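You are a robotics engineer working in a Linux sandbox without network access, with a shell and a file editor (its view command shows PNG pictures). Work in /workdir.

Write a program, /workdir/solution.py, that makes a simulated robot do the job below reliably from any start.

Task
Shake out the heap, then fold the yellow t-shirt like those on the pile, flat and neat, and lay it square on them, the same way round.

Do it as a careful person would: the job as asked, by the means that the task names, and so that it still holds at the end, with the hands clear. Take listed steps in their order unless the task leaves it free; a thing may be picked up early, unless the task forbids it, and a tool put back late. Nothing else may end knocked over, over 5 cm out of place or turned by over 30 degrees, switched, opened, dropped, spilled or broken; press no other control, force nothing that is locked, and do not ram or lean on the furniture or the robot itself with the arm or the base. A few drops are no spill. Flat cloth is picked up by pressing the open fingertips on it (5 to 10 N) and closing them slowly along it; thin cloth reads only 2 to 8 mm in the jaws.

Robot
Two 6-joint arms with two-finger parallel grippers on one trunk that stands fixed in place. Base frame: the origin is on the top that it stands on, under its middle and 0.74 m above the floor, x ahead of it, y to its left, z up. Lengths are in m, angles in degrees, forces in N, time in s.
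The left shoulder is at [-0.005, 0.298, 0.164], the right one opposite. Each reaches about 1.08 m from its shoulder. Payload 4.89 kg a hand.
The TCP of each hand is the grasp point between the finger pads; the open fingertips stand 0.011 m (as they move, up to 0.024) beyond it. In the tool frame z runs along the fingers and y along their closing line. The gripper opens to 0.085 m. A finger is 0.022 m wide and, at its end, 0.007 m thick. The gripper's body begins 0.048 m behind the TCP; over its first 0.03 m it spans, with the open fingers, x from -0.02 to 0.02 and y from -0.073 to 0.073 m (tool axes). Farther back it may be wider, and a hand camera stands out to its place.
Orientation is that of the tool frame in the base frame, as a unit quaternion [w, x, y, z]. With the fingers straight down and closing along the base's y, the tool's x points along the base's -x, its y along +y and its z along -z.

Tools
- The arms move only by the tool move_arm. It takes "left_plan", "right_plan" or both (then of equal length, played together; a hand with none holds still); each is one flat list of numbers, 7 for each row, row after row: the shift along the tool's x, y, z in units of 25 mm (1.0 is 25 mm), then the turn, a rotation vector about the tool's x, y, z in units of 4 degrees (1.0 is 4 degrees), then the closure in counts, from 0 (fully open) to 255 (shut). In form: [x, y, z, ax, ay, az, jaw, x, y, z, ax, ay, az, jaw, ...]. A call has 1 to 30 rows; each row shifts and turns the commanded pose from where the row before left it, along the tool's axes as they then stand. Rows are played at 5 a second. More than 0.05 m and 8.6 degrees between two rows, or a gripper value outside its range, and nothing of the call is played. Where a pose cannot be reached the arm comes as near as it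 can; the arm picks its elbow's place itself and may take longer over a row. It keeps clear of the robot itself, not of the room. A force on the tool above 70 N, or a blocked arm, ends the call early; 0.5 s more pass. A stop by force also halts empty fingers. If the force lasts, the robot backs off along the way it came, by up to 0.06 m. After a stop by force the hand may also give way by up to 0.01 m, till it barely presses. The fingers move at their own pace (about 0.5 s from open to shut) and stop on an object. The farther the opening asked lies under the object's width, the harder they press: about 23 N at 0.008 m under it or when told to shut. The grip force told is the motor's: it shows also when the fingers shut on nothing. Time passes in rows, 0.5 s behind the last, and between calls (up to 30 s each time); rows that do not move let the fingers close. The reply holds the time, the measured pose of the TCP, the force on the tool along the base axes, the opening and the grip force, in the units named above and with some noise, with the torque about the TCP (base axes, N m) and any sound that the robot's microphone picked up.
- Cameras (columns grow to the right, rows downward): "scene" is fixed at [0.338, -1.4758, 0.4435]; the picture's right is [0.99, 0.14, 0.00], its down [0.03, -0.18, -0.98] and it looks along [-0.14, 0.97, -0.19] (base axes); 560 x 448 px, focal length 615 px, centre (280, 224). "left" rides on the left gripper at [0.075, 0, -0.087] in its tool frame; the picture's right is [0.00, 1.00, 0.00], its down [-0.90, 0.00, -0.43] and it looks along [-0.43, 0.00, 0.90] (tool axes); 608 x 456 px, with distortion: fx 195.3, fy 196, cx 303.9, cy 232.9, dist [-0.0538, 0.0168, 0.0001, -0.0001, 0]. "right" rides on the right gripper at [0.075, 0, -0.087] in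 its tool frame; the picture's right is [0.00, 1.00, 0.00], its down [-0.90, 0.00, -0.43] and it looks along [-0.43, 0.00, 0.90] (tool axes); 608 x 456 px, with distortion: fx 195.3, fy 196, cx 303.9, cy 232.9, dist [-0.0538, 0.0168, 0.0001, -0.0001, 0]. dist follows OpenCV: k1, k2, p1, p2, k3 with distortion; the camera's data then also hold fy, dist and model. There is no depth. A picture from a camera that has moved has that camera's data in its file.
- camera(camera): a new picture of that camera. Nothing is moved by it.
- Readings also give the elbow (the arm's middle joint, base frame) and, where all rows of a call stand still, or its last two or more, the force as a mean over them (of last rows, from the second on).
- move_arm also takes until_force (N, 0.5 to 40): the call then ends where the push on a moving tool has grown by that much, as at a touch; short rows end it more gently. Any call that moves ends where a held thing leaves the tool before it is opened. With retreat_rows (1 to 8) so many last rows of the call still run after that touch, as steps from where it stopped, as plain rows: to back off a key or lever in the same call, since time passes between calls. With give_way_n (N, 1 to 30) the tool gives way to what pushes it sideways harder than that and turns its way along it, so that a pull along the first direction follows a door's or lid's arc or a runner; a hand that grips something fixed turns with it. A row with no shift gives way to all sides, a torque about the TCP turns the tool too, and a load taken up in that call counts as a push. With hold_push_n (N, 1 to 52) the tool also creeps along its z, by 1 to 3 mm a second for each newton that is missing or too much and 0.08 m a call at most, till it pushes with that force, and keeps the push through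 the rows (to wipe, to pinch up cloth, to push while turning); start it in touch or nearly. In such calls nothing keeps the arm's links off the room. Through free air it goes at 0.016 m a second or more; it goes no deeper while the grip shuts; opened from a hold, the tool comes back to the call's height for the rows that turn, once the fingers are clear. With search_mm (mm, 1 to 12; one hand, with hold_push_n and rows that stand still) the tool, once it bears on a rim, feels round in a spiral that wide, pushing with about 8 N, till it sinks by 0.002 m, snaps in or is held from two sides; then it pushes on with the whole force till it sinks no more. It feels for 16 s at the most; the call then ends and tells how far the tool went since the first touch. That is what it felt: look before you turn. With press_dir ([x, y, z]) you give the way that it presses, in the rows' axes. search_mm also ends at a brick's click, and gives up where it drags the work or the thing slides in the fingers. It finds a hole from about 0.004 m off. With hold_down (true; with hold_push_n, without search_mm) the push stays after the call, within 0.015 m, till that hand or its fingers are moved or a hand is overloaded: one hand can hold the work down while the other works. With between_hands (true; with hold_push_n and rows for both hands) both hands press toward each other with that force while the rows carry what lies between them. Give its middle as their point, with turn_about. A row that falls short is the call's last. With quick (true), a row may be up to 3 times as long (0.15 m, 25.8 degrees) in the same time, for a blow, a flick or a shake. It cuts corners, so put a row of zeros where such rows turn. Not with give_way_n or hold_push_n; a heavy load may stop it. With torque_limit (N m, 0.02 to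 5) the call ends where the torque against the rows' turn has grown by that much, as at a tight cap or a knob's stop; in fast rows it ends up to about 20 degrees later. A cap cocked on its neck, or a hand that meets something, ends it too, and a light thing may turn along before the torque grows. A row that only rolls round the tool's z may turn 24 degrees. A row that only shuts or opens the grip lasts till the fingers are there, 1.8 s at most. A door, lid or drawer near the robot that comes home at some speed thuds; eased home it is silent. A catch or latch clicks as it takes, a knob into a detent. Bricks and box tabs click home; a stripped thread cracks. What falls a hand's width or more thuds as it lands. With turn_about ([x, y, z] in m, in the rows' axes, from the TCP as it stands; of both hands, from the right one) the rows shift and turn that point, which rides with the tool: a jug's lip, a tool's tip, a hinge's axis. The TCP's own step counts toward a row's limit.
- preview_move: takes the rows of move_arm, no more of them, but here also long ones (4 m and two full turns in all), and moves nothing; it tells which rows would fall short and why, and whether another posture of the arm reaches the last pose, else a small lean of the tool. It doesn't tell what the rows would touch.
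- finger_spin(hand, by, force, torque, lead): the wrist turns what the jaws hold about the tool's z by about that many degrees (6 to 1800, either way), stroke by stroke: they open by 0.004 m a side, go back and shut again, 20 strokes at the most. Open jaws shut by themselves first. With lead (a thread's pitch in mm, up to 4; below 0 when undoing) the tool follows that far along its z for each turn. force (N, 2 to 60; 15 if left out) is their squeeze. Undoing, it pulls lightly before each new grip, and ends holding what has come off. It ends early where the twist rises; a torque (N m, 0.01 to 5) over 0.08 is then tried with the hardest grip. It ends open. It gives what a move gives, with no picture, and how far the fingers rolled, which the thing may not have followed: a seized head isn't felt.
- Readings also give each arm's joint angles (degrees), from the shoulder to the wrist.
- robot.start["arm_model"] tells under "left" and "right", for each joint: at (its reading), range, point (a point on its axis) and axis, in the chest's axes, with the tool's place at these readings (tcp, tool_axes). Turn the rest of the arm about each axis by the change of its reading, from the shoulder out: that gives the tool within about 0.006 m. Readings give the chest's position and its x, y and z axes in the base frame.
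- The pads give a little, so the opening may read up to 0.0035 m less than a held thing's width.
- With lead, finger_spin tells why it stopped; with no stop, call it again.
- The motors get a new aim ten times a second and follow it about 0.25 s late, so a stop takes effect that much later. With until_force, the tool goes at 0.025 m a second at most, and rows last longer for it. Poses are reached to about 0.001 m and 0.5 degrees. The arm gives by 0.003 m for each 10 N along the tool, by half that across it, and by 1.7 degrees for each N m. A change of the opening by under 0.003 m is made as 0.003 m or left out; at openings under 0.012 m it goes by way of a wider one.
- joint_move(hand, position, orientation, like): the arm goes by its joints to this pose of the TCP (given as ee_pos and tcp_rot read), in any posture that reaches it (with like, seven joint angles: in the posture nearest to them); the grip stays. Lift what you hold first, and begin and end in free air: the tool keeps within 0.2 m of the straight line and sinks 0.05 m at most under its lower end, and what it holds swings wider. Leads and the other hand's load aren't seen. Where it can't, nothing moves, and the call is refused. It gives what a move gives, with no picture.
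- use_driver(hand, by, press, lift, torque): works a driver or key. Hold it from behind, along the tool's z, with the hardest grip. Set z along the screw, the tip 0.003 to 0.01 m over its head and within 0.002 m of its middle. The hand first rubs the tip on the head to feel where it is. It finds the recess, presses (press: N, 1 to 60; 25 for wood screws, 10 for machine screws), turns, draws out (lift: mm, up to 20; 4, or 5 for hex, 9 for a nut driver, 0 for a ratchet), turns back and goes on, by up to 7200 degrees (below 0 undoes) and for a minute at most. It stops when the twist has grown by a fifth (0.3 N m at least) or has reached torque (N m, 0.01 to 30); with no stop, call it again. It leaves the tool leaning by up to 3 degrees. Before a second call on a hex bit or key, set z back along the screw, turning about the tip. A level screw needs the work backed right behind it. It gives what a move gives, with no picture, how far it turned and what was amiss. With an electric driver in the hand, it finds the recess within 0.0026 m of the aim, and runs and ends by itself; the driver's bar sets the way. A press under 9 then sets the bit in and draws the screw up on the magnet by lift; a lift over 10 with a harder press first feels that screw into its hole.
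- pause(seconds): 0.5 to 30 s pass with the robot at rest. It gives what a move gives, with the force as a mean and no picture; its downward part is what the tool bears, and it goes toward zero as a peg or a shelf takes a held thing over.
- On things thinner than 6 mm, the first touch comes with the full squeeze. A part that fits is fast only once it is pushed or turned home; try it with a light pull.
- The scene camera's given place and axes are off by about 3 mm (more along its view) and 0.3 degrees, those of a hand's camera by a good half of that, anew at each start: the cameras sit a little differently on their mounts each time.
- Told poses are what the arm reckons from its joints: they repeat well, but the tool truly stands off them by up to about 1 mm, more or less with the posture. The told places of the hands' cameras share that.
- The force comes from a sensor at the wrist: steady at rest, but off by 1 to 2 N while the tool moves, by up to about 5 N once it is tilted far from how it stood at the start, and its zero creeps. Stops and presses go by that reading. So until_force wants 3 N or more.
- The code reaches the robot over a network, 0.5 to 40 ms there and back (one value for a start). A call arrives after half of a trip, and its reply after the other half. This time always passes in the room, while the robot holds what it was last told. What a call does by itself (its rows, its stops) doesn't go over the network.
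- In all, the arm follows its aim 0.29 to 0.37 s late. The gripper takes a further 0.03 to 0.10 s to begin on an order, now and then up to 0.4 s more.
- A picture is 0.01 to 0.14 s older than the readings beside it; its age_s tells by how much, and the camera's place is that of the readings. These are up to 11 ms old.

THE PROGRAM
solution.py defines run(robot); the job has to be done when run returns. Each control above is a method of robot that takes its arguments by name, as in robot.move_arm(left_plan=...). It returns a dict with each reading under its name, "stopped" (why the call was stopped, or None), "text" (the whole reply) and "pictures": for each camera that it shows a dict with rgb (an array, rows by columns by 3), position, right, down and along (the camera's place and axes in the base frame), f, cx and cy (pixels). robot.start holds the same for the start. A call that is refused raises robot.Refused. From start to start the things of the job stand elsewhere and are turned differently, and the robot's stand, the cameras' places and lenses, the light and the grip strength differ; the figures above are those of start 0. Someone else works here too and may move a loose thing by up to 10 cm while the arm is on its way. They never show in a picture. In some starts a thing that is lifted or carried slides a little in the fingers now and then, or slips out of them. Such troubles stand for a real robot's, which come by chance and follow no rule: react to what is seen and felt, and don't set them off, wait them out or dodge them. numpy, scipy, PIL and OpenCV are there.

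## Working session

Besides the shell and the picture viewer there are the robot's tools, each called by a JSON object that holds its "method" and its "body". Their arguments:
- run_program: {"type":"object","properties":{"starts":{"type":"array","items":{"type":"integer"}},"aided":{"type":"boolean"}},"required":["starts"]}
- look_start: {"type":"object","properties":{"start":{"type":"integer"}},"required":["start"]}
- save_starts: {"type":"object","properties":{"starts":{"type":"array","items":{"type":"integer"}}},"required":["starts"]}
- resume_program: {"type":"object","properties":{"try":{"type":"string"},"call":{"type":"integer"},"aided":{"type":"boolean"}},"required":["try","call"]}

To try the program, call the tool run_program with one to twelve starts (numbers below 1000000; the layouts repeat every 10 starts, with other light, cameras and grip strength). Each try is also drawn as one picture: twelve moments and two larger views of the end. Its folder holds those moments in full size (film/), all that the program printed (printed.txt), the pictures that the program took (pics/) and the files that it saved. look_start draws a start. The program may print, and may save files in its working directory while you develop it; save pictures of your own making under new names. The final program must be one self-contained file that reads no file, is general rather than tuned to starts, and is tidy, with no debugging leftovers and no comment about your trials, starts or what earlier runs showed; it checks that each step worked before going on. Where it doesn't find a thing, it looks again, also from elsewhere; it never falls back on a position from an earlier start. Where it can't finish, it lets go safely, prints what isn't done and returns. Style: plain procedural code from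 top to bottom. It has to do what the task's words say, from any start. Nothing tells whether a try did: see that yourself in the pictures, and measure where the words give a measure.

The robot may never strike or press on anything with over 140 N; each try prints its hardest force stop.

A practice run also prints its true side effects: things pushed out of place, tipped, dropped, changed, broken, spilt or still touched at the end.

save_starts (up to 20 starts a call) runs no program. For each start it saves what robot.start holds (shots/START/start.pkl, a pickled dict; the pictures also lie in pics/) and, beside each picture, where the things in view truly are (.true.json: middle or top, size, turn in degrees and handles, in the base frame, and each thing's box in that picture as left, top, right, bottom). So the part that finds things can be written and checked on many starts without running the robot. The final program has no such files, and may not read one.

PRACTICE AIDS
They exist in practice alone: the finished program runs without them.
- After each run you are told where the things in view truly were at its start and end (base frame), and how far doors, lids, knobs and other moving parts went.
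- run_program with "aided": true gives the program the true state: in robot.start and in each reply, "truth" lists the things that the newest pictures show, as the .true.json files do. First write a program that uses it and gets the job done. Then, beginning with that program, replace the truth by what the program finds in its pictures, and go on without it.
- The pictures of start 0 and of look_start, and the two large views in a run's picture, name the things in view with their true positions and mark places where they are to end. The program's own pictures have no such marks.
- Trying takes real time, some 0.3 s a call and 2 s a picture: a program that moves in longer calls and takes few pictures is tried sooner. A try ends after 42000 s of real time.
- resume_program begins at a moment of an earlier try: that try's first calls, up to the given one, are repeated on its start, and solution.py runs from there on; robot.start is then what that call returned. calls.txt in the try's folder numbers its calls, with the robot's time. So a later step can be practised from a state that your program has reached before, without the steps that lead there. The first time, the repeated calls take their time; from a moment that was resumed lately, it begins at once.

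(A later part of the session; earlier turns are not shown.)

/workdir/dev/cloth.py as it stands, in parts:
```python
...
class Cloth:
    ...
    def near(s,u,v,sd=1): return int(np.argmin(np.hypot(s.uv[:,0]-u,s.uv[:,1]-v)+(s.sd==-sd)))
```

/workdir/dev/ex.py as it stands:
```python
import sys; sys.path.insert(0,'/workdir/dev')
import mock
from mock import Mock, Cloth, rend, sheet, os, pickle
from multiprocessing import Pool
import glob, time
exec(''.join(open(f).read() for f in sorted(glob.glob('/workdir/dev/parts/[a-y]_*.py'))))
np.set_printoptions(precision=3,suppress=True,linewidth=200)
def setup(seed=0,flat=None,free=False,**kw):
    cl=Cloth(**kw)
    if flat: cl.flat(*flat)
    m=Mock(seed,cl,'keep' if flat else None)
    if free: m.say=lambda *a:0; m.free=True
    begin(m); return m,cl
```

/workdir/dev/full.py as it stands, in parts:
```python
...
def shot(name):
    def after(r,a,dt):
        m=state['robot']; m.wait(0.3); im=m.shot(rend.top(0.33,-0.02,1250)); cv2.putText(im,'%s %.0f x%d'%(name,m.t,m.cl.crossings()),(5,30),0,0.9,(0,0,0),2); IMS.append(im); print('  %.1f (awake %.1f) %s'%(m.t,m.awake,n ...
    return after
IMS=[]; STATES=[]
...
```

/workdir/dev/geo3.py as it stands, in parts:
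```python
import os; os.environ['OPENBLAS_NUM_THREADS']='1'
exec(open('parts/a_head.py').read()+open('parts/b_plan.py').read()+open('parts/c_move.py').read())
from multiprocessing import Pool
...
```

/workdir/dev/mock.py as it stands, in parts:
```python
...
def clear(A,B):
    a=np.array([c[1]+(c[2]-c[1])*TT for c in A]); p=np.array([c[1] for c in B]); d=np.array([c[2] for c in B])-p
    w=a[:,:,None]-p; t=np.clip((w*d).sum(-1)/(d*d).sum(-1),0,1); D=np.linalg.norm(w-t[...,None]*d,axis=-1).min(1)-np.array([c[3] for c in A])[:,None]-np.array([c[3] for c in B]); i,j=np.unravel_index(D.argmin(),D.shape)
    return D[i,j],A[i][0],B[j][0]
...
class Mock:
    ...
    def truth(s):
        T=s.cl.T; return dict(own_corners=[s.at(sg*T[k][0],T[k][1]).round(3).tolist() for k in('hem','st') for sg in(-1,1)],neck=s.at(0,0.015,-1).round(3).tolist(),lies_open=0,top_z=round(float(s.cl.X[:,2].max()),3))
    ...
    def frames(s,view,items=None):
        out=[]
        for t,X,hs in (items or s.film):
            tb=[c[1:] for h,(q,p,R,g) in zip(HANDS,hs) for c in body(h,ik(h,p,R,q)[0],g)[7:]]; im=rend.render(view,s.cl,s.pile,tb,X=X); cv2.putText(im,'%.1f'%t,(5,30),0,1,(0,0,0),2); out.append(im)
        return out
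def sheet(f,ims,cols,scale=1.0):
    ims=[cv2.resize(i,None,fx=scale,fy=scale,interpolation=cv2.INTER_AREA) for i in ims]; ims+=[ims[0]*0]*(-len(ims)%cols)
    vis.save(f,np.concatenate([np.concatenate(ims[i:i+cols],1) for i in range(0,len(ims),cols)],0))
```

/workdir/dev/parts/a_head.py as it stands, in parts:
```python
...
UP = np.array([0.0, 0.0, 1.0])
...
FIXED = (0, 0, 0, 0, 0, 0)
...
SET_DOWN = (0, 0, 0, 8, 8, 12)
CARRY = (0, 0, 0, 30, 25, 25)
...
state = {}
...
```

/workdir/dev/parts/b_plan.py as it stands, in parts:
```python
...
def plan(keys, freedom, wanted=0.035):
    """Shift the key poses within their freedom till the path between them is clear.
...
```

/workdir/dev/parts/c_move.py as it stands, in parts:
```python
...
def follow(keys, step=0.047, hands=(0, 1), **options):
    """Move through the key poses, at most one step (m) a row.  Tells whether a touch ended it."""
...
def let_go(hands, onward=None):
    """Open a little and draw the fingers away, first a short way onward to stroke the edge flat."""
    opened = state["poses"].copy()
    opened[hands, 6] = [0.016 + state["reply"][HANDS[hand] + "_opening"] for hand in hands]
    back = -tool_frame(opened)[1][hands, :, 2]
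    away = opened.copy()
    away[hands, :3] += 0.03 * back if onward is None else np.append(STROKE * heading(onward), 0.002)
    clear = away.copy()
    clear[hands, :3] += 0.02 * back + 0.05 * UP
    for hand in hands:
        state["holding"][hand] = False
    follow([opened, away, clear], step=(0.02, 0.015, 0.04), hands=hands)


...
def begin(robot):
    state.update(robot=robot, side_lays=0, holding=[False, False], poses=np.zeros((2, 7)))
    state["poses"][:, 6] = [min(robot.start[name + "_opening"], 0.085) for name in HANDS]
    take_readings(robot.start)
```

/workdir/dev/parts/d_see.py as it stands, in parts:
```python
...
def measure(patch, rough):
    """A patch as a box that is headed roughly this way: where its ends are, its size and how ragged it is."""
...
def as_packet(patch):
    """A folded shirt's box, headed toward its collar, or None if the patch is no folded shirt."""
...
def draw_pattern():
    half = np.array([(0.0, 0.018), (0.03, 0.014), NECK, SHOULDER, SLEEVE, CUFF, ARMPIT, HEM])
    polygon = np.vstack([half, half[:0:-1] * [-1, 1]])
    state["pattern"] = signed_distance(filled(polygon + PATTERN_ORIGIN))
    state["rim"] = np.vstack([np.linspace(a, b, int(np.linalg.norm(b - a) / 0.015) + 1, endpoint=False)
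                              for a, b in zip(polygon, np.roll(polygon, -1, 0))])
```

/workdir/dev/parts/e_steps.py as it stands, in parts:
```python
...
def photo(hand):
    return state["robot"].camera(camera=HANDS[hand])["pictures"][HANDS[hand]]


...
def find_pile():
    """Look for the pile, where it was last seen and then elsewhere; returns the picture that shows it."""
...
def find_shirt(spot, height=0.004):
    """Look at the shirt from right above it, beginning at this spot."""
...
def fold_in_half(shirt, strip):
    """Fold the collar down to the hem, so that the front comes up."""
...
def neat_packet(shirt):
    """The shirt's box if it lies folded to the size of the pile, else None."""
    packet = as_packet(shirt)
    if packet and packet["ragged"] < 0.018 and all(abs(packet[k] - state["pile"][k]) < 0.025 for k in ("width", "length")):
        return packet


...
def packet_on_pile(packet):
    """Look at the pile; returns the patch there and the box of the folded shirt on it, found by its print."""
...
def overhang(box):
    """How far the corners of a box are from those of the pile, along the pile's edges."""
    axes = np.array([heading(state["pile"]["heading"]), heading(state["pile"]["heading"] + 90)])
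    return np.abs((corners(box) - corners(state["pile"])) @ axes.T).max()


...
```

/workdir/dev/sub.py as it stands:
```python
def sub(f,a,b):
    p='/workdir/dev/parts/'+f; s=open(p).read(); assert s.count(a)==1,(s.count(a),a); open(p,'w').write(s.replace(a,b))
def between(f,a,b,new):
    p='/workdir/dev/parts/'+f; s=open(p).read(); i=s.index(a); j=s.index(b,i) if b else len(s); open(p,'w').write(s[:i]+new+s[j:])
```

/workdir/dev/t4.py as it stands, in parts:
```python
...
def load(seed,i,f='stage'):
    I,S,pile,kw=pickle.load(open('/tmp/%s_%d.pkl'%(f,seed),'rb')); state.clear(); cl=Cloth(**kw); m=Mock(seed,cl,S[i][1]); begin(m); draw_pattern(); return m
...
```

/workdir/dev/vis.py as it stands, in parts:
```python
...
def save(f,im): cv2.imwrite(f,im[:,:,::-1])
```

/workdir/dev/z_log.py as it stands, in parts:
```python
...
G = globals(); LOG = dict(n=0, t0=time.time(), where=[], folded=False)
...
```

View /tmp/a.png

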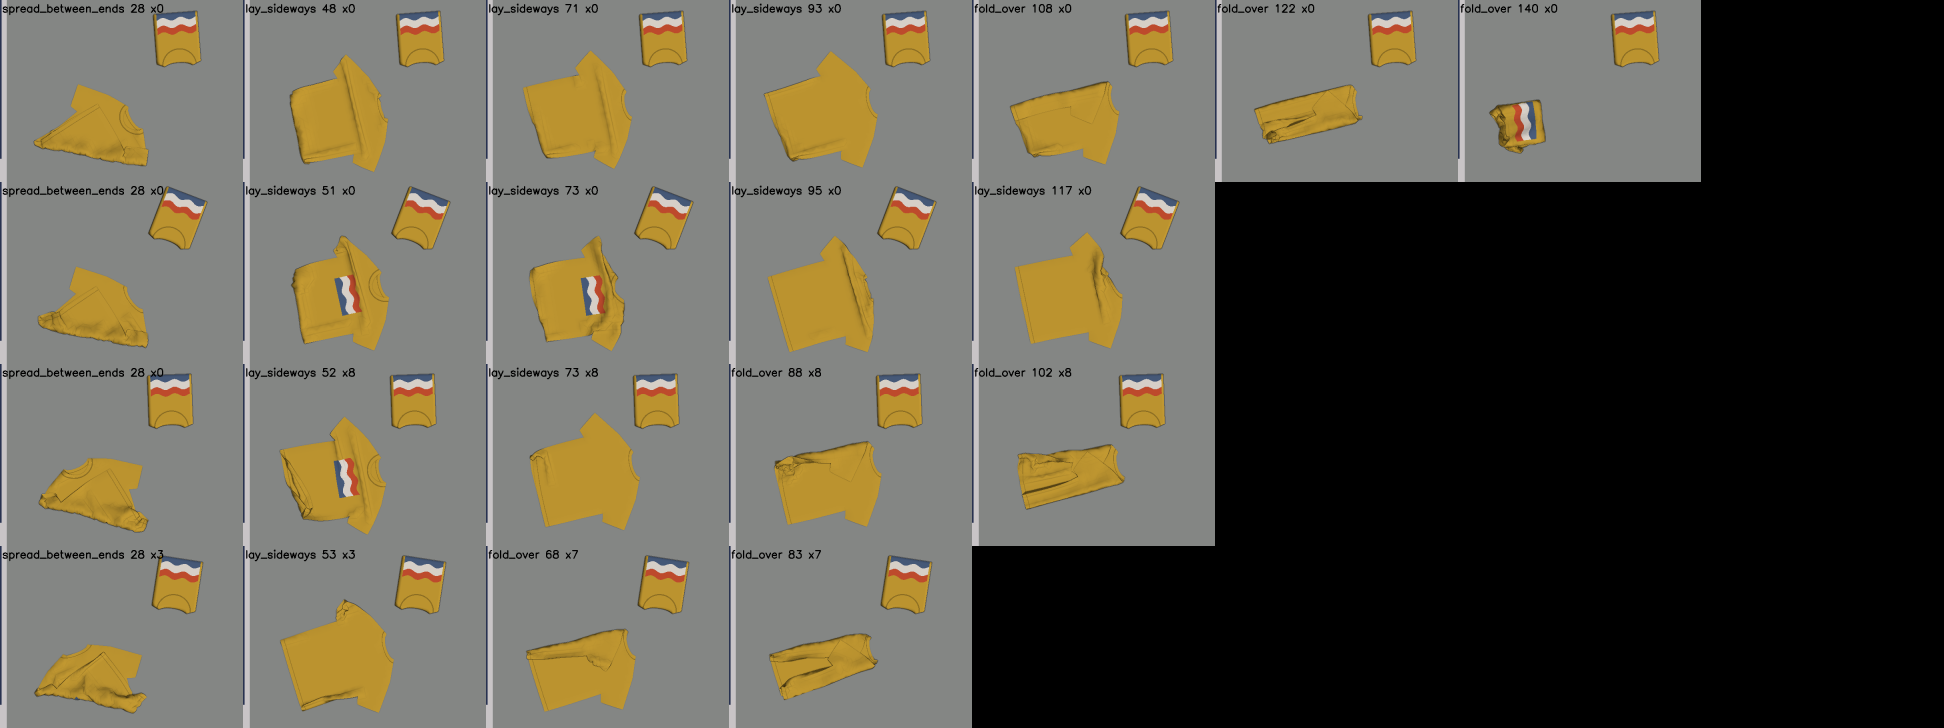

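```bash
cd /workdir/dev; python - <<'EOF'
from sub import *
sub('c_move.py','''    clear[hands, :3] += 0.02 * back + 0.05 * UP
    for hand in hands:
        state["holding"][hand] = False
    follow([opened, away, clear], step=(0.02, 0.015, 0.04), hands=hands)
''','''    clear[hands, :3] += 0.01 * back + 0.05 * UP
    for hand in hands:
        state["holding"][hand] = False
    freedom = [[allowed if hand in hands else FIXED for hand in (0, 1)] for allowed in (FIXED, SET_DOWN, CARRY)]
    follow(plan([opened, away, clear], freedom, 0.025)[0], step=(0.02, 0.015, 0.04), hands=hands)
''')
EOF
cat > t9.py <<'EOF'
from full import *
def go(a):
    seed,i=a; I,S,pile,kw=pickle.load(open('/tmp/stage_%d.pkl'%seed,'rb')); state.clear(); IMS.clear(); out=io.StringIO()
    with contextlib.redirect_stdout(out):
      try:
        m=Mock(seed,Cloth(**kw),S[i][1]); begin(m); draw_pattern(); find_pile(); sh=find_shirt((0.42,-0.12),0.006); strip=measure(sh,103)
        sh=fold_in_half(sh,strip); packet=as_packet(sh); print('neat',bool(neat_packet(sh))); G['draw_onto_pile'](sh,packet); p,b=packet_on_pile(packet); print(b,overhang(b),state["pile"]); G["shift_on_pile"](p,b); p,b=packet_on_pile(packet); print(b,overhang(b))
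      except Exception: traceback.print_exc(file=out)
    print(out.getvalue()); return list(IMS)
if __name__=='__main__':
    R=Pool(2).map(go,[(3,3),(0,5)]); n=3; sheet('/tmp/a.png',sum([r+[r[0]*0]*(-len(r)%n) for r in R if r],[]),n,0.9)
EOF
time python t9.py | cut -c1-400
```

```text
     box {'heading': -8.616, 'back': [0.024, 0.215], 'length': 0.207, 'width': 0.171, 'centre': [0.127, 0.199], 'ragged': 0.0, 'fill': 0.965}
     plan [(np.float64(0.033), 51), (np.float64(0.025), 105), (np.float64(0.033), 50), (np.float64(0.034), 10), (np.float64(0.032), 74), (np.float64(0.034), 12), (np.float64(0.018), 276), (np.float64(0.034), 16)] 1.8s
  18.0 (awake 11.9) fold_over
     box {'heading': -77.105, 'back': [0.44, -0.143], 'length': 0.212, 'width': 0.198, 'centre': [0.464, -0.246], 'ragged': 0.003, 'fill': 0.924}
     box {'heading': -77.105, 'back': [0.44, -0.143], 'length': 0.212, 'width': 0.198, 'centre': [0.464, -0.246], 'ragged': 0.003, 'fill': 0.924}
neat False
     plan [(np.float64(0.003), 123), (np.float64(0.035), 0)] 0.6s
  41.3 (awake 25.4) draw_onto_pile
{'heading': np.float64(-14.601075595902927), 'back': array([-0.077,  0.224]), 'length': np.float64(0.21249001318466582), 'width': np.float64(0.19797671657349802), 'centre': array([0.025, 0.197]), 'ragged': np.float64(0.003101985490227735), 'fill': np.float64(0.9243113666061895), 'print': (array([0.004, 0.205]), np.float64(-16.828677960379316))} 0.11219127483121963 {'heading': np.float64(-8.6156472
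     plan [(np.float64(-0.048), 841), (np.float64(0.07), 0)] 0.1s
  59.6 (awake 43.7) shift_on_pile
{'heading': np.float64(-11.388727213235285), 'back': array([-0.074,  0.232]), 'length': np.float64(0.21249001318466582), 'width': np.float64(0.19797671657349802), 'centre': array([0.031, 0.211]), 'ragged': np.float64(0.003101985490227735), 'fill': np.float64(0.9243113666061895), 'print': (array([0.009, 0.218]), np.float64(-13.616329577711674))} 0.10407901364495961

     box {'heading': 4.219, 'back': [0.02, 0.192], 'length': 0.207, 'width': 0.17, 'centre': [0.123, 0.199], 'ragged': 0.001, 'fill': 0.978}
     plan [(np.float64(0.031), 87), (np.float64(0.03), 99), (np.float64(0.032), 69), (np.float64(0.033), 19), (np.float64(0.033), 91), (np.float64(0.034), 14), (np.float64(0.001), 384), (np.float64(0.027), 39)] 1.8s
  18.8 (awake 9.4) fold_over
     box {'heading': -81.674, 'back': [0.448, -0.166], 'length': 0.222, 'width': 0.175, 'centre': [0.464, -0.276], 'ragged': 0.006, 'fill': 0.953}
     box {'heading': -81.674, 'back': [0.448, -0.166], 'length': 0.222, 'width': 0.175, 'centre': [0.464, -0.276], 'ragged': 0.006, 'fill': 0.953}
neat True
     plan [(np.float64(0.009), 101), (np.float64(0.035), 1)] 0.5s
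  44.5 (awake 32.9) draw_onto_pile
{'heading': np.float64(34.70846707325336), 'back': array([-0.071,  0.15 ]), 'length': np.float64(0.2224598342142009), 'width': np.float64(0.17466244355524907), 'centre': array([0.02 , 0.213]), 'ragged': np.float64(0.005886174813768907), 'fill': np.float64(0.9525579644208807), 'print': (array([0.013, 0.198]), np.float64(30.977235053552004))} 0.15303479207453616 {'heading': np.float64(4.219097623813
     plan [(np.float64(0.035), 3), (np.float64(0.035), 1)] 0.2s
  62.6 (awake 41.4) shift_on_pile
{'heading': np.float64(19.14196547805531), 'back': array([-0.024,  0.203]), 'length': np.float64(0.2224598342142009), 'width': np.float64(0.17466244355524907), 'centre': array([0.081, 0.24 ]), 'ragged': np.float64(0.005886174813768907), 'fill': np.float64(0.9525579644208807), 'print': (array([0.07 , 0.227]), np.float64(15.410733458353956))} 0.07267924641851707

real	1m24.881s
user	2m33.417s
sys	0m1.130s
```

View /tmp/a.png

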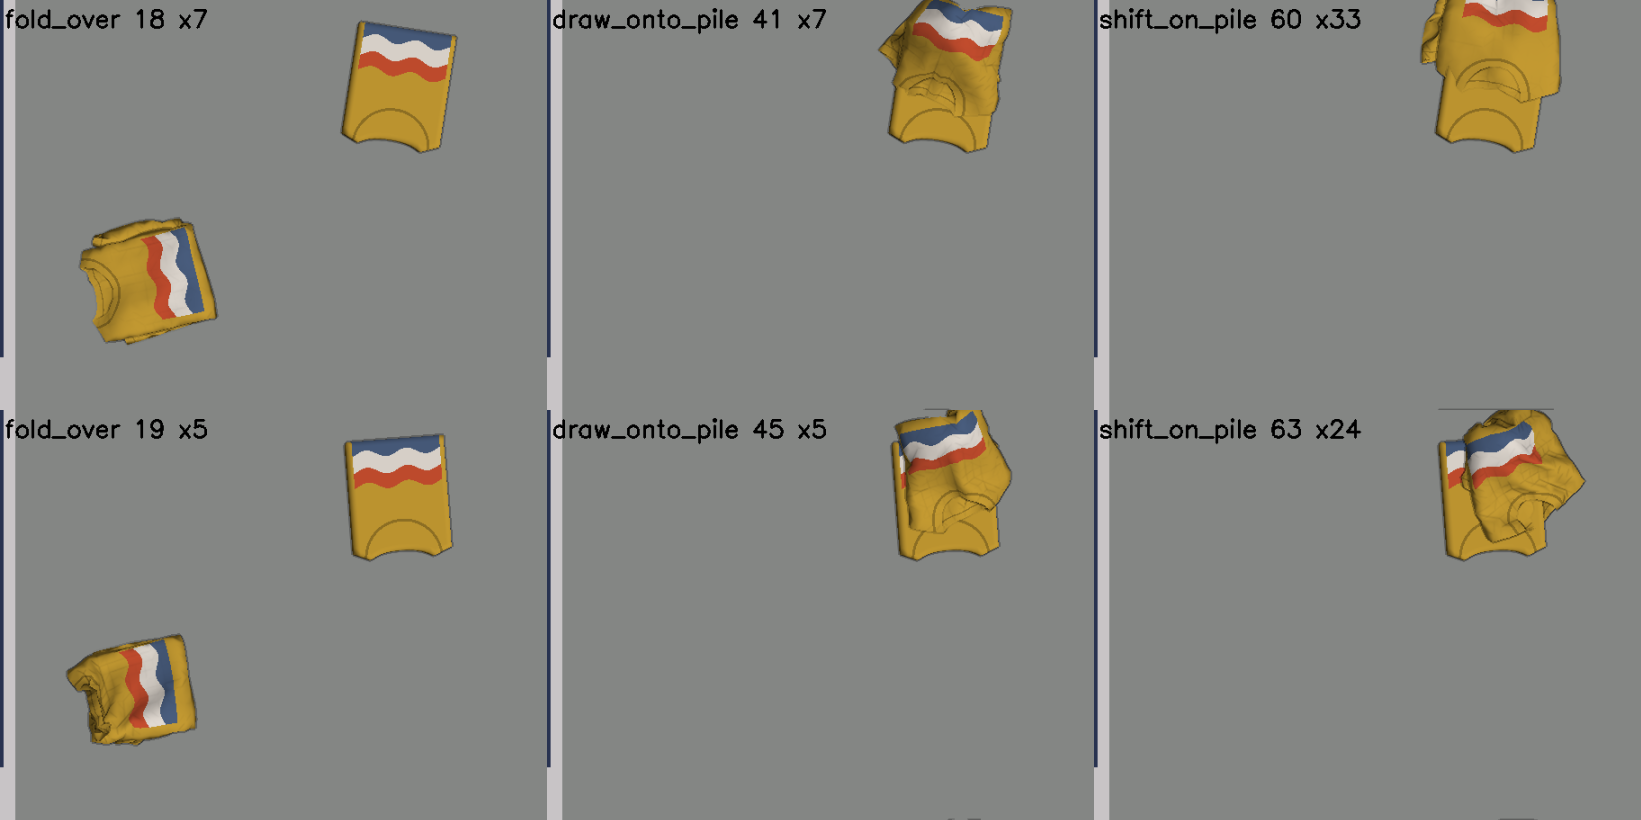

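```bash
cd /workdir/dev; cat > t9.py <<'EOF'
from full import *
def go(a):
    seed,i=a; I,S,pile,kw=pickle.load(open('/tmp/stage_%d.pkl'%seed,'rb')); state.clear(); IMS.clear(); out=io.StringIO()
    with contextlib.redirect_stdout(out):
      try:
        f='/tmp/packet_%d.npy'%seed
        m=Mock(seed,Cloth(**kw),np.load(f) if os.path.exists(f) else S[i][1]); begin(m); draw_pattern(); find_pile(); sh=find_shirt((0.42,-0.12),0.012)
        if not os.path.exists(f): sh=fold_in_half(sh,measure(sh,103)); np.save(f,m.cl.X)
        packet=as_packet(sh); m.filming=0.6; G['draw_onto_pile'](sh,packet)
        for t,X,hs in m.film: print(round(t,1),hs[1][1],hs[1][3],X[m.cl.near(0,0.015,-1)],X[m.cl.near(0,0.21,-1)])
      except Exception: traceback.print_exc(file=out)
    print(out.getvalue()); return m.frames(rend.cam((0.35,-0.6,0.6),(0.28,0.05,0.0),750),m.film[:24])
if __name__=='__main__':
    R=Pool(2).map(go,[(3,3)]); n=6; sheet('/tmp/a.png',R[0],n,0.55)
EOF
time python t9.py | cut -c1-200
```

```text
     box {'heading': -8.616, 'back': [0.024, 0.215], 'length': 0.207, 'width': 0.171, 'centre': [0.127, 0.199], 'ragged': 0.0, 'fill': 0.965}
     plan [(np.float64(0.033), 53), (np.float64(0.028), 87), (np.float64(0.033), 51), (np.float64(0.034), 12), (np.float64(0.032), 80), (np.float64(0.034), 13), (np.float64(0.017), 302), (np.float64(0
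  17.8 (awake 11.3) fold_over
     box {'heading': -76.239, 'back': [0.437, -0.144], 'length': 0.211, 'width': 0.204, 'centre': [0.462, -0.247], 'ragged': 0.003, 'fill': 0.928}
     plan [(np.float64(0.0), 146), (np.float64(0.035), 0)] 0.8s
  41.3 (awake 34.8) draw_onto_pile
19.9 [ 0.42  -0.54   0.302] 0.04 [ 0.486 -0.339  0.001] [ 0.442 -0.162  0.012]
20.5 [ 0.422 -0.498  0.283] 0.06 [ 0.487 -0.339  0.001] [ 0.442 -0.162  0.012]
21.1 [ 0.426 -0.427  0.255] 0.06 [ 0.487 -0.339  0.001] [ 0.442 -0.162  0.012]
21.7 [ 0.429 -0.358  0.228] 0.06 [ 0.487 -0.339  0.001] [ 0.442 -0.162  0.012]
22.4 [ 0.433 -0.29   0.201] 0.06 [ 0.487 -0.339  0.001] [ 0.442 -0.162  0.012]
23.0 [ 0.436 -0.219  0.174] 0.06 [ 0.487 -0.339  0.001] [ 0.442 -0.162  0.012]
23.6 [ 0.439 -0.158  0.15 ] 0.06 [ 0.487 -0.339  0.001] [ 0.442 -0.162  0.013]
24.2 [ 0.439 -0.154  0.149] 0.06 [ 0.487 -0.339  0.001] [ 0.441 -0.162  0.013]
24.8 [ 0.439 -0.154  0.076] 0.06 [ 0.487 -0.339  0.001] [ 0.442 -0.162  0.012]
25.5 [ 0.44  -0.154  0.054] 0.06 [ 0.487 -0.339  0.001] [ 0.442 -0.162  0.012]
26.1 [ 0.44  -0.154  0.046] 0.06 [ 0.487 -0.339  0.001] [ 0.442 -0.162  0.012]
26.7 [ 0.44  -0.154  0.031] 0.06 [ 0.487 -0.339  0.001] [ 0.442 -0.162  0.012]
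27.3 [ 0.44  -0.154  0.022] 0.06 [ 0.487 -0.339  0.001] [ 0.442 -0.162  0.013]
27.9 [ 0.44  -0.154  0.022] 0.06 [ 0.487 -0.339  0.001] [ 0.442 -0.162  0.012]
28.6 [ 0.44  -0.154  0.024] 0.014400000000000001 [ 0.482 -0.318  0.001] [ 0.444 -0.151  0.011]
29.2 [ 0.439 -0.154  0.024] 0.014400000000000001 [ 0.485 -0.316  0.001] [ 0.444 -0.15   0.011]
29.8 [ 0.439 -0.154  0.024] 0.014400000000000001 [ 0.488 -0.314  0.001] [ 0.444 -0.15   0.011]
30.4 [ 0.451 -0.138  0.031] 0.014400000000000001 [ 0.483 -0.304  0.001] [ 0.456 -0.136  0.018]
31.0 [ 0.482 -0.09   0.046] 0.014400000000000001 [ 0.469 -0.269  0.001] [ 0.487 -0.093  0.033]
31.7 [ 0.511 -0.003  0.045] 0.014400000000000001 [ 0.479 -0.183  0.001] [ 0.515 -0.009  0.032]
32.3 [0.519 0.092 0.045] 0.014400000000000001 [ 0.498 -0.089  0.001] [0.524 0.087 0.033]
32.9 [0.493 0.183 0.046] 0.014400000000000001 [0.512 0.002 0.001] [0.499 0.179 0.033]
33.5 [0.436 0.228 0.046] 0.014400000000000001 [0.511 0.063 0.001] [0.442 0.226 0.033]
34.1 [0.423 0.235 0.046] 0.014400000000000001 [0.509 0.076 0.001] [0.429 0.234 0.033]
34.7 [0.391 0.231 0.05 ] 0.014400000000000001 [0.506 0.092 0.001] [0.398 0.231 0.037]
35.3 [0.328 0.218 0.061] 0.014400000000000001 [0.483 0.131 0.001] [0.334 0.22  0.048]
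35.9 [0.269 0.186 0.09 ] 0.014400000000000001 [0.433 0.161 0.001] [0.274 0.19  0.077]
36.5 [0.197 0.188 0.115] 0.014400000000000001 [0.343 0.169 0.011] [0.203 0.192 0.102]
37.1 [0.113 0.2   0.099] 0.014400000000000001 [0.282 0.195 0.028] [0.119 0.205 0.086]
37.7 [0.048 0.21  0.08 ] 0.014400000000000001 [0.222 0.194 0.044] [0.054 0.215 0.068]
38.3 [0.036 0.212 0.076] 0.014400000000000001 [0.215 0.192 0.047] [0.042 0.217 0.063]
38.9 [0.036 0.212 0.076] 0.023333333333333338 [0.216 0.197 0.04 ] [0.042 0.215 0.057]
39.5 [0.034 0.213 0.078] 0.023333333333333338 [0.216 0.199 0.041] [0.043 0.215 0.057]
40.1 [0.02  0.214 0.104] 0.023333333333333338 [0.216 0.199 0.041] [0.043 0.215 0.057]
40.7 [0.014 0.215 0.157] 0.023333333333333338 [0.216 0.199 0.041] [0.044 0.215 0.059]
41.3 [0.013 0.215 0.159] 0.023333333333333338 [0.216 0.199 0.041] [0.044 0.215 0.059]

real	0m57.184s
user	0m55.989s
sys	0m0.967s
```

View /tmp/a.png

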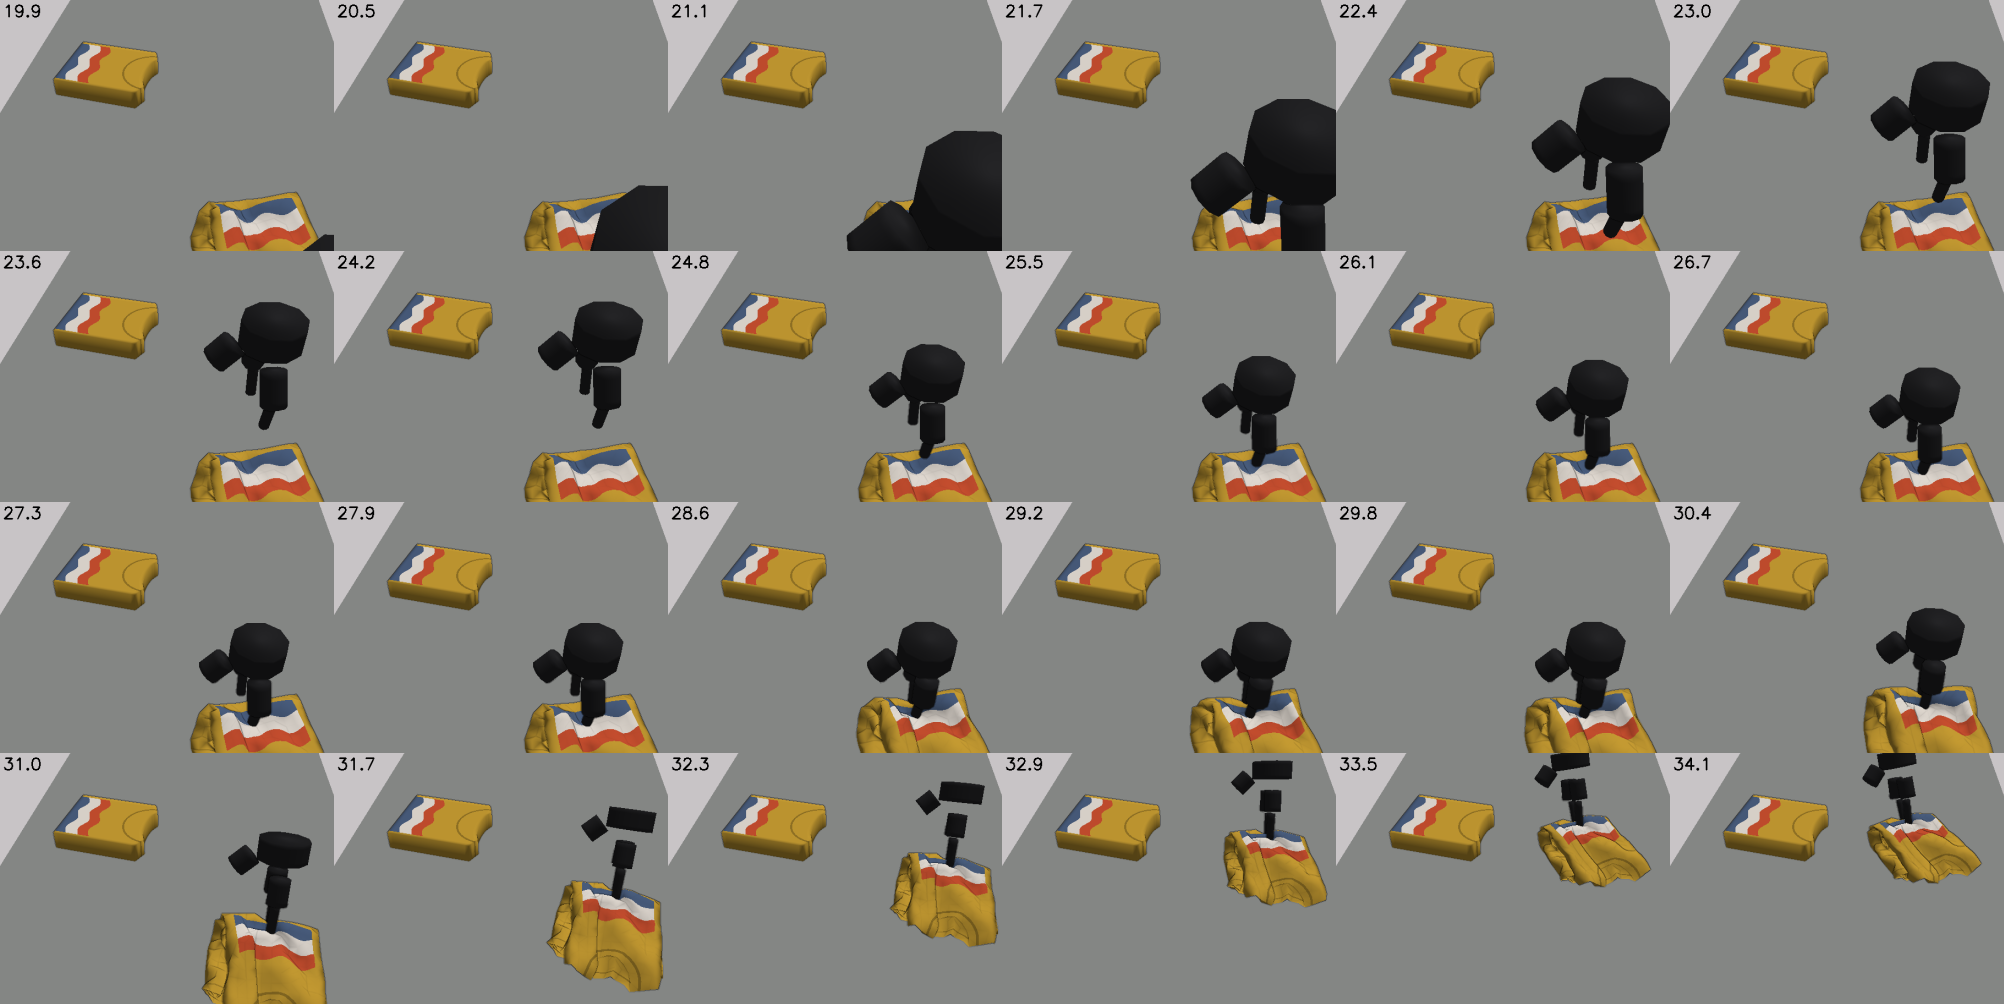

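```bash
cd /workdir/dev; cat > t9.py <<'EOF'
from full import *
def go(a):
    seed,i=a; I,S,pile,kw=pickle.load(open('/tmp/stage_%d.pkl'%seed,'rb')); state.clear(); IMS.clear(); out=io.StringIO()
    with contextlib.redirect_stdout(out):
      try:
        f='/tmp/packet_%d.npy'%seed
        m=Mock(seed,Cloth(**kw),np.load(f) if os.path.exists(f) else S[i][1]); begin(m); draw_pattern(); find_pile(); sh=find_shirt((0.42,-0.12),0.012)
        if not os.path.exists(f): sh=fold_in_half(sh,measure(sh,103)); np.save(f,m.cl.X)
        packet=as_packet(sh); G['draw_onto_pile'](sh,packet); print(m.truth(),m.pile,m.cl.X.min(0),m.cl.X.max(0))
        p,b=packet_on_pile(packet); print(packet['print'],b['print'],b['back'],overhang(b),m.truth()); pic=photo(0); print(pic['position']); IMS.append(m.shot(rend.top(0.33,-0.02,1250))); IMS.append(cv2.resize(pic['rgb'],IMS[0].shape[1::-1]))
      except Exception: traceback.print_exc(file=out)
    print(out.getvalue()); return IMS[-3:]
if __name__=='__main__':
    R=Pool(2).map(go,[(3,3),(0,5)]); sheet('/tmp/a.png',R[0]+R[1],3,0.9)
EOF
time python t9.py | cut -c1-400
```

```text
     box {'heading': -8.616, 'back': [0.024, 0.215], 'length': 0.207, 'width': 0.171, 'centre': [0.127, 0.199], 'ragged': 0.0, 'fill': 0.965}
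     box {'heading': 108.002, 'back': [0.46, -0.312], 'length': 0.19, 'width': 0.17, 'centre': [0.431, -0.221], 'ragged': 0.013, 'fill': 0.912}
     box {'heading': -76.896, 'back': [0.438, -0.143], 'length': 0.211, 'width': 0.203, 'centre': [0.462, -0.246], 'ragged': 0.003, 'fill': 0.926}
     plan [(np.float64(0.003), 128), (np.float64(0.035), 0)] 0.6s
  25.1 (awake 25.1) draw_onto_pile
{'own_corners': [[0.196, 0.083, 0.001], [0.202, 0.244, 0.049], [0.152, 0.212, 0.065], [0.17, 0.188, 0.048]], 'neck': [0.225, 0.189, 0.034], 'lies_open': 0, 'top_z': 0.082} (0.1258018636673474, 0.19832591290472418, -8.782000965656339) [0.024 0.074 0.001] [0.242 0.306 0.082]
(array([ 0.473, -0.228]), np.float64(-75.37084005237058)) (array([0.113, 0.201]), np.float64(-5.682180010877012)) [0.021 0.197] 0.033561003887264004 {'own_corners': [[0.196, 0.083, 0.001], [0.202, 0.246, 0.049], [0.152, 0.209, 0.065], [0.17, 0.19, 0.05]], 'neck': [0.225, 0.188, 0.033], 'lies_open': 0, 'top_z': 0.082}
[0.218 0.199 0.464]

     box {'heading': 4.219, 'back': [0.02, 0.192], 'length': 0.207, 'width': 0.17, 'centre': [0.123, 0.199], 'ragged': 0.001, 'fill': 0.978}
     plan [(np.float64(0.029), 93), (np.float64(0.03), 99), (np.float64(0.027), 73), (np.float64(0.033), 18), (np.float64(0.032), 96), (np.float64(0.034), 13), (np.float64(0.0), 396), (np.float64(0.031), 58)] 1.6s
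  18.4 (awake 9.4) fold_over
     box {'heading': -79.695, 'back': [0.443, -0.168], 'length': 0.217, 'width': 0.171, 'centre': [0.463, -0.274], 'ragged': 0.009, 'fill': 0.949}
     plan [(np.float64(0.001), 148), (np.float64(0.035), 1)] 0.5s
  44.2 (awake 35.2) draw_onto_pile
{'own_corners': [[0.18, 0.207, 0.047], [0.119, 0.315, 0.001], [0.158, 0.24, 0.052], [0.15, 0.152, 0.051]], 'neck': [0.235, 0.164, 0.039], 'lies_open': 0, 'top_z': 0.082} (0.1256728777552761, 0.19860757465489678, 4.316061795009041) [0.015 0.095 0.001] [0.241 0.335 0.082]
(array([ 0.451, -0.262]), np.float64(-83.37579027543245)) (array([0.108, 0.166]), np.float64(-6.842221881895985)) [0.014 0.18 ] 0.03903094365333167 {'own_corners': [[0.18, 0.207, 0.047], [0.119, 0.315, 0.001], [0.16, 0.239, 0.053], [0.15, 0.151, 0.051]], 'neck': [0.236, 0.161, 0.038], 'lies_open': 0, 'top_z': 0.083}
[0.218 0.199 0.465]

real	1m8.052s
user	1m43.941s
sys	0m1.019s
```

View /tmp/a.png

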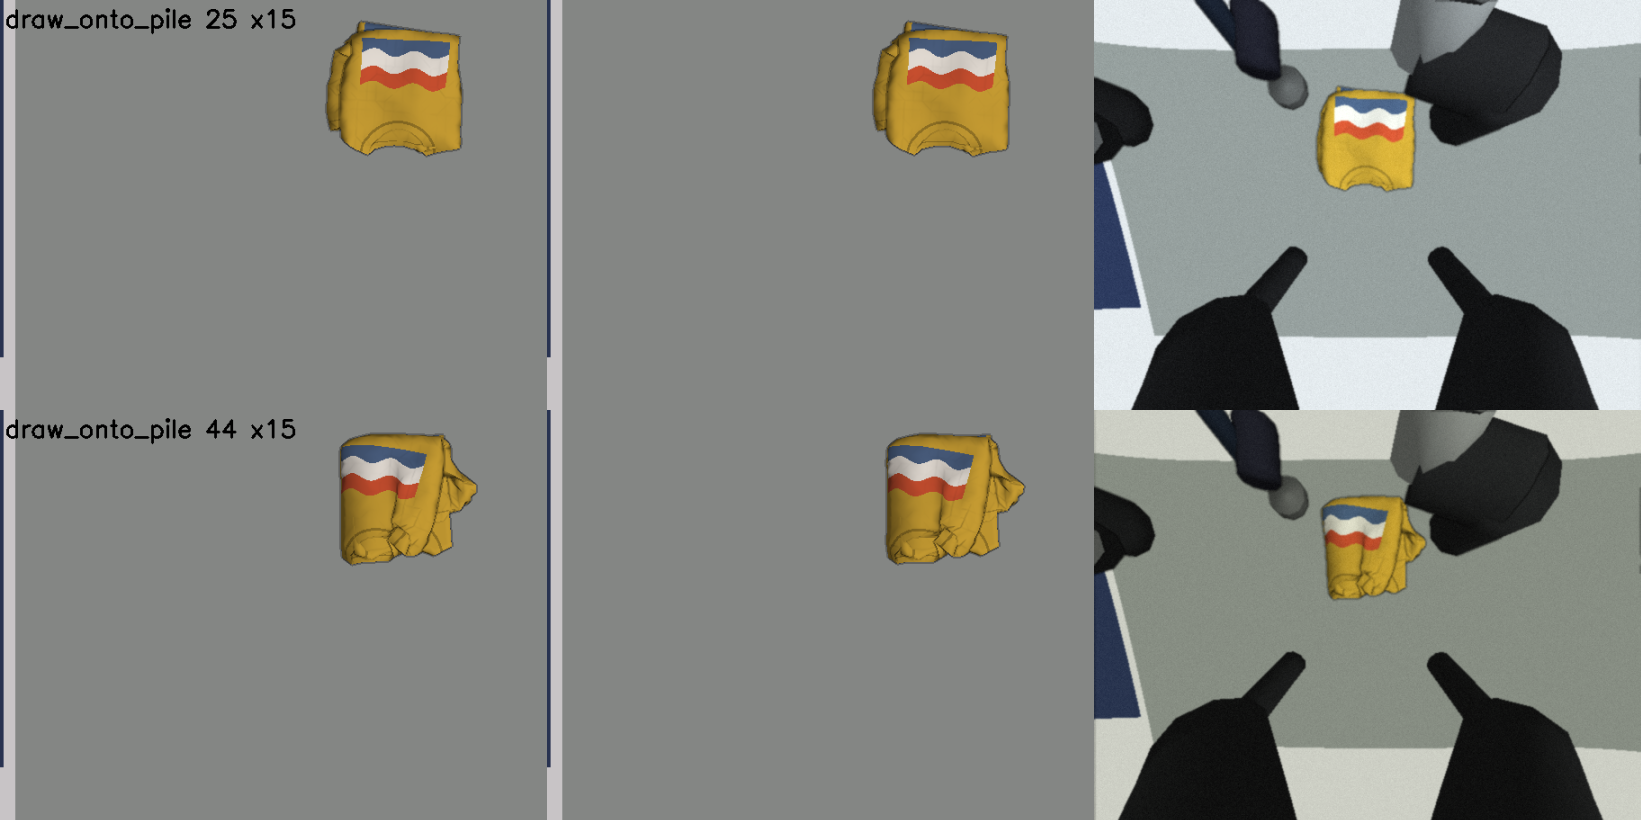

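```bash
cd /workdir/dev; python - <<'EOF'
import re,glob
for k in range(12,24):
    L=open(f'../runs/006_start{k}/printed.txt').read().split('\n'); print(k,L[0]); out=[]
    rows=[l for l in L if l.startswith(('touch','shut'))]
    P=lambda l:[(float(m[0]),float(m[1]),float(m[2])) for m in re.findall(r'\[[-\d.]+, [-\d.]+, ([-\d.]+)\] F \[[-\d.]+, [-\d.]+, ([-\d.]+)\] gap ([\d.]+)',l)]
    for a,b in zip(rows[2::2],rows[3::2]):
        for (z,F,g),(z2,F2,g2) in zip(P(a),P(b)):
            if z<0.04 and g>0.02: out.append('z%.1f F%.0f>%.0f g%.1f'%((z-((0.0568**2-(g/2-0.0054)**2)**.5-0.0325))*1000,F,F2,g2*1000))
    print('    ',' | '.join(out))
EOF
```

```text
12 {'gap': 0.04, 'force': False, 'dz': 0.0, 'rows': 3, 'shake': 0}
     z4.6 F11>19 g7.0 | z2.4 F8>12 g5.6 | z4.1 F10>20 g6.3 | z2.6 F8>14 g4.8 | z8.7 F16>30 g8.5 | z6.3 F19>29 g19.2
13 {'gap': 0.06, 'force': False, 'dz': 0.0, 'rows': 6, 'shake': 1}
     z3.8 F8>14 g6.4 | z2.3 F6>11 g4.0 | z3.6 F8>17 g7.7 | z2.2 F8>9 g3.5 | z8.2 F18>8 g49.9 | z4.0 F2>10 g49.5
14 {'gap': 0.085, 'force': False, 'dz': 0.0, 'rows': 3, 'shake': 2}
     z1.4 F4>6 g7.6 | z2.6 F6>11 g6.5 | z0.8 F1>2 g5.6 | z3.0 F8>17 g8.5 | z2.1 F7>11 g4.0 | z0.3 F2>4 g3.6
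15 {'gap': 0.04, 'force': False, 'dz': 0.0, 'rows': 6, 'shake': 3}
     z2.9 F8>13 g8.3 | z4.2 F8>16 g4.8
16 {'gap': 0.06, 'force': False, 'dz': -0.002, 'rows': 3, 'shake': 0}
     z0.9 F8>14 g3.2 | z0.1 F7>11 g4.0 | z1.8 F9>18 g6.4 | z2.8 F11>24 g4.8 | z3.2 F13>23 g6.7 | z2.0 F11>10 g5.1
17 {'gap': 0.085, 'force': False, 'dz': -0.002, 'rows': 6, 'shake': 1}
     z3.9 F11>22 g8.9 | z0.6 F6>11 g5.7 | z0.5 F5>12 g6.5 | z2.3 F11>33 g7.3 | z2.2 F8>15 g6.7 | z1.0 F8>17 g5.9
18 {'gap': 0.04, 'force': False, 'dz': -0.002, 'rows': 3, 'shake': 2}
     z0.6 F6>14 g4.0 | z1.9 F8>19 g4.0 | z1.7 F8>16 g4.8 | z3.2 F16>14 g6.7 | z2.3 F13>21 g7.1 | z2.0 F12>21 g5.3
19 {'gap': 0.06, 'force': False, 'dz': -0.002, 'rows': 6, 'shake': 3}
     z0.4 F6>12 g5.3 | z1.0 F6>12 g4.7 | z0.1 F5>11 g3.7 | z1.9 F10>22 g6.5 | z3.9 F12>26 g6.5 | z2.0 F10>22 g7.1
20 {'gap': 0.085, 'force': True, 'dz': 0.0, 'rows': 3, 'shake': 0}
     z3.4 F2>8 g7.3 | z3.0 F2>7 g5.9
21 {'gap': 0.04, 'force': True, 'dz': 0.0, 'rows': 6, 'shake': 1}
     z4.8 F3>7 g8.0 | z4.1 F2>7 g4.5 | z4.6 F3>8 g8.0 | z4.2 F1>7 g2.9 | z10.1 F16>7 g11.2
22 {'gap': 0.06, 'force': True, 'dz': 0.0, 'rows': 3, 'shake': 2}
     z3.0 F3>7 g6.8 | z3.3 F2>7 g5.5 | z4.5 F0>7 g4.0 | z3.7 F1>9 g5.5 | z7.2 F7>7 g10.4 | z4.4 F0>8 g4.4
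23 {'gap': 0.085, 'force': True, 'dz': 0.0, 'rows': 6, 'shake': 3}
     z2.9 F2>8 g8.2 | z2.9 F2>7 g6.8
```

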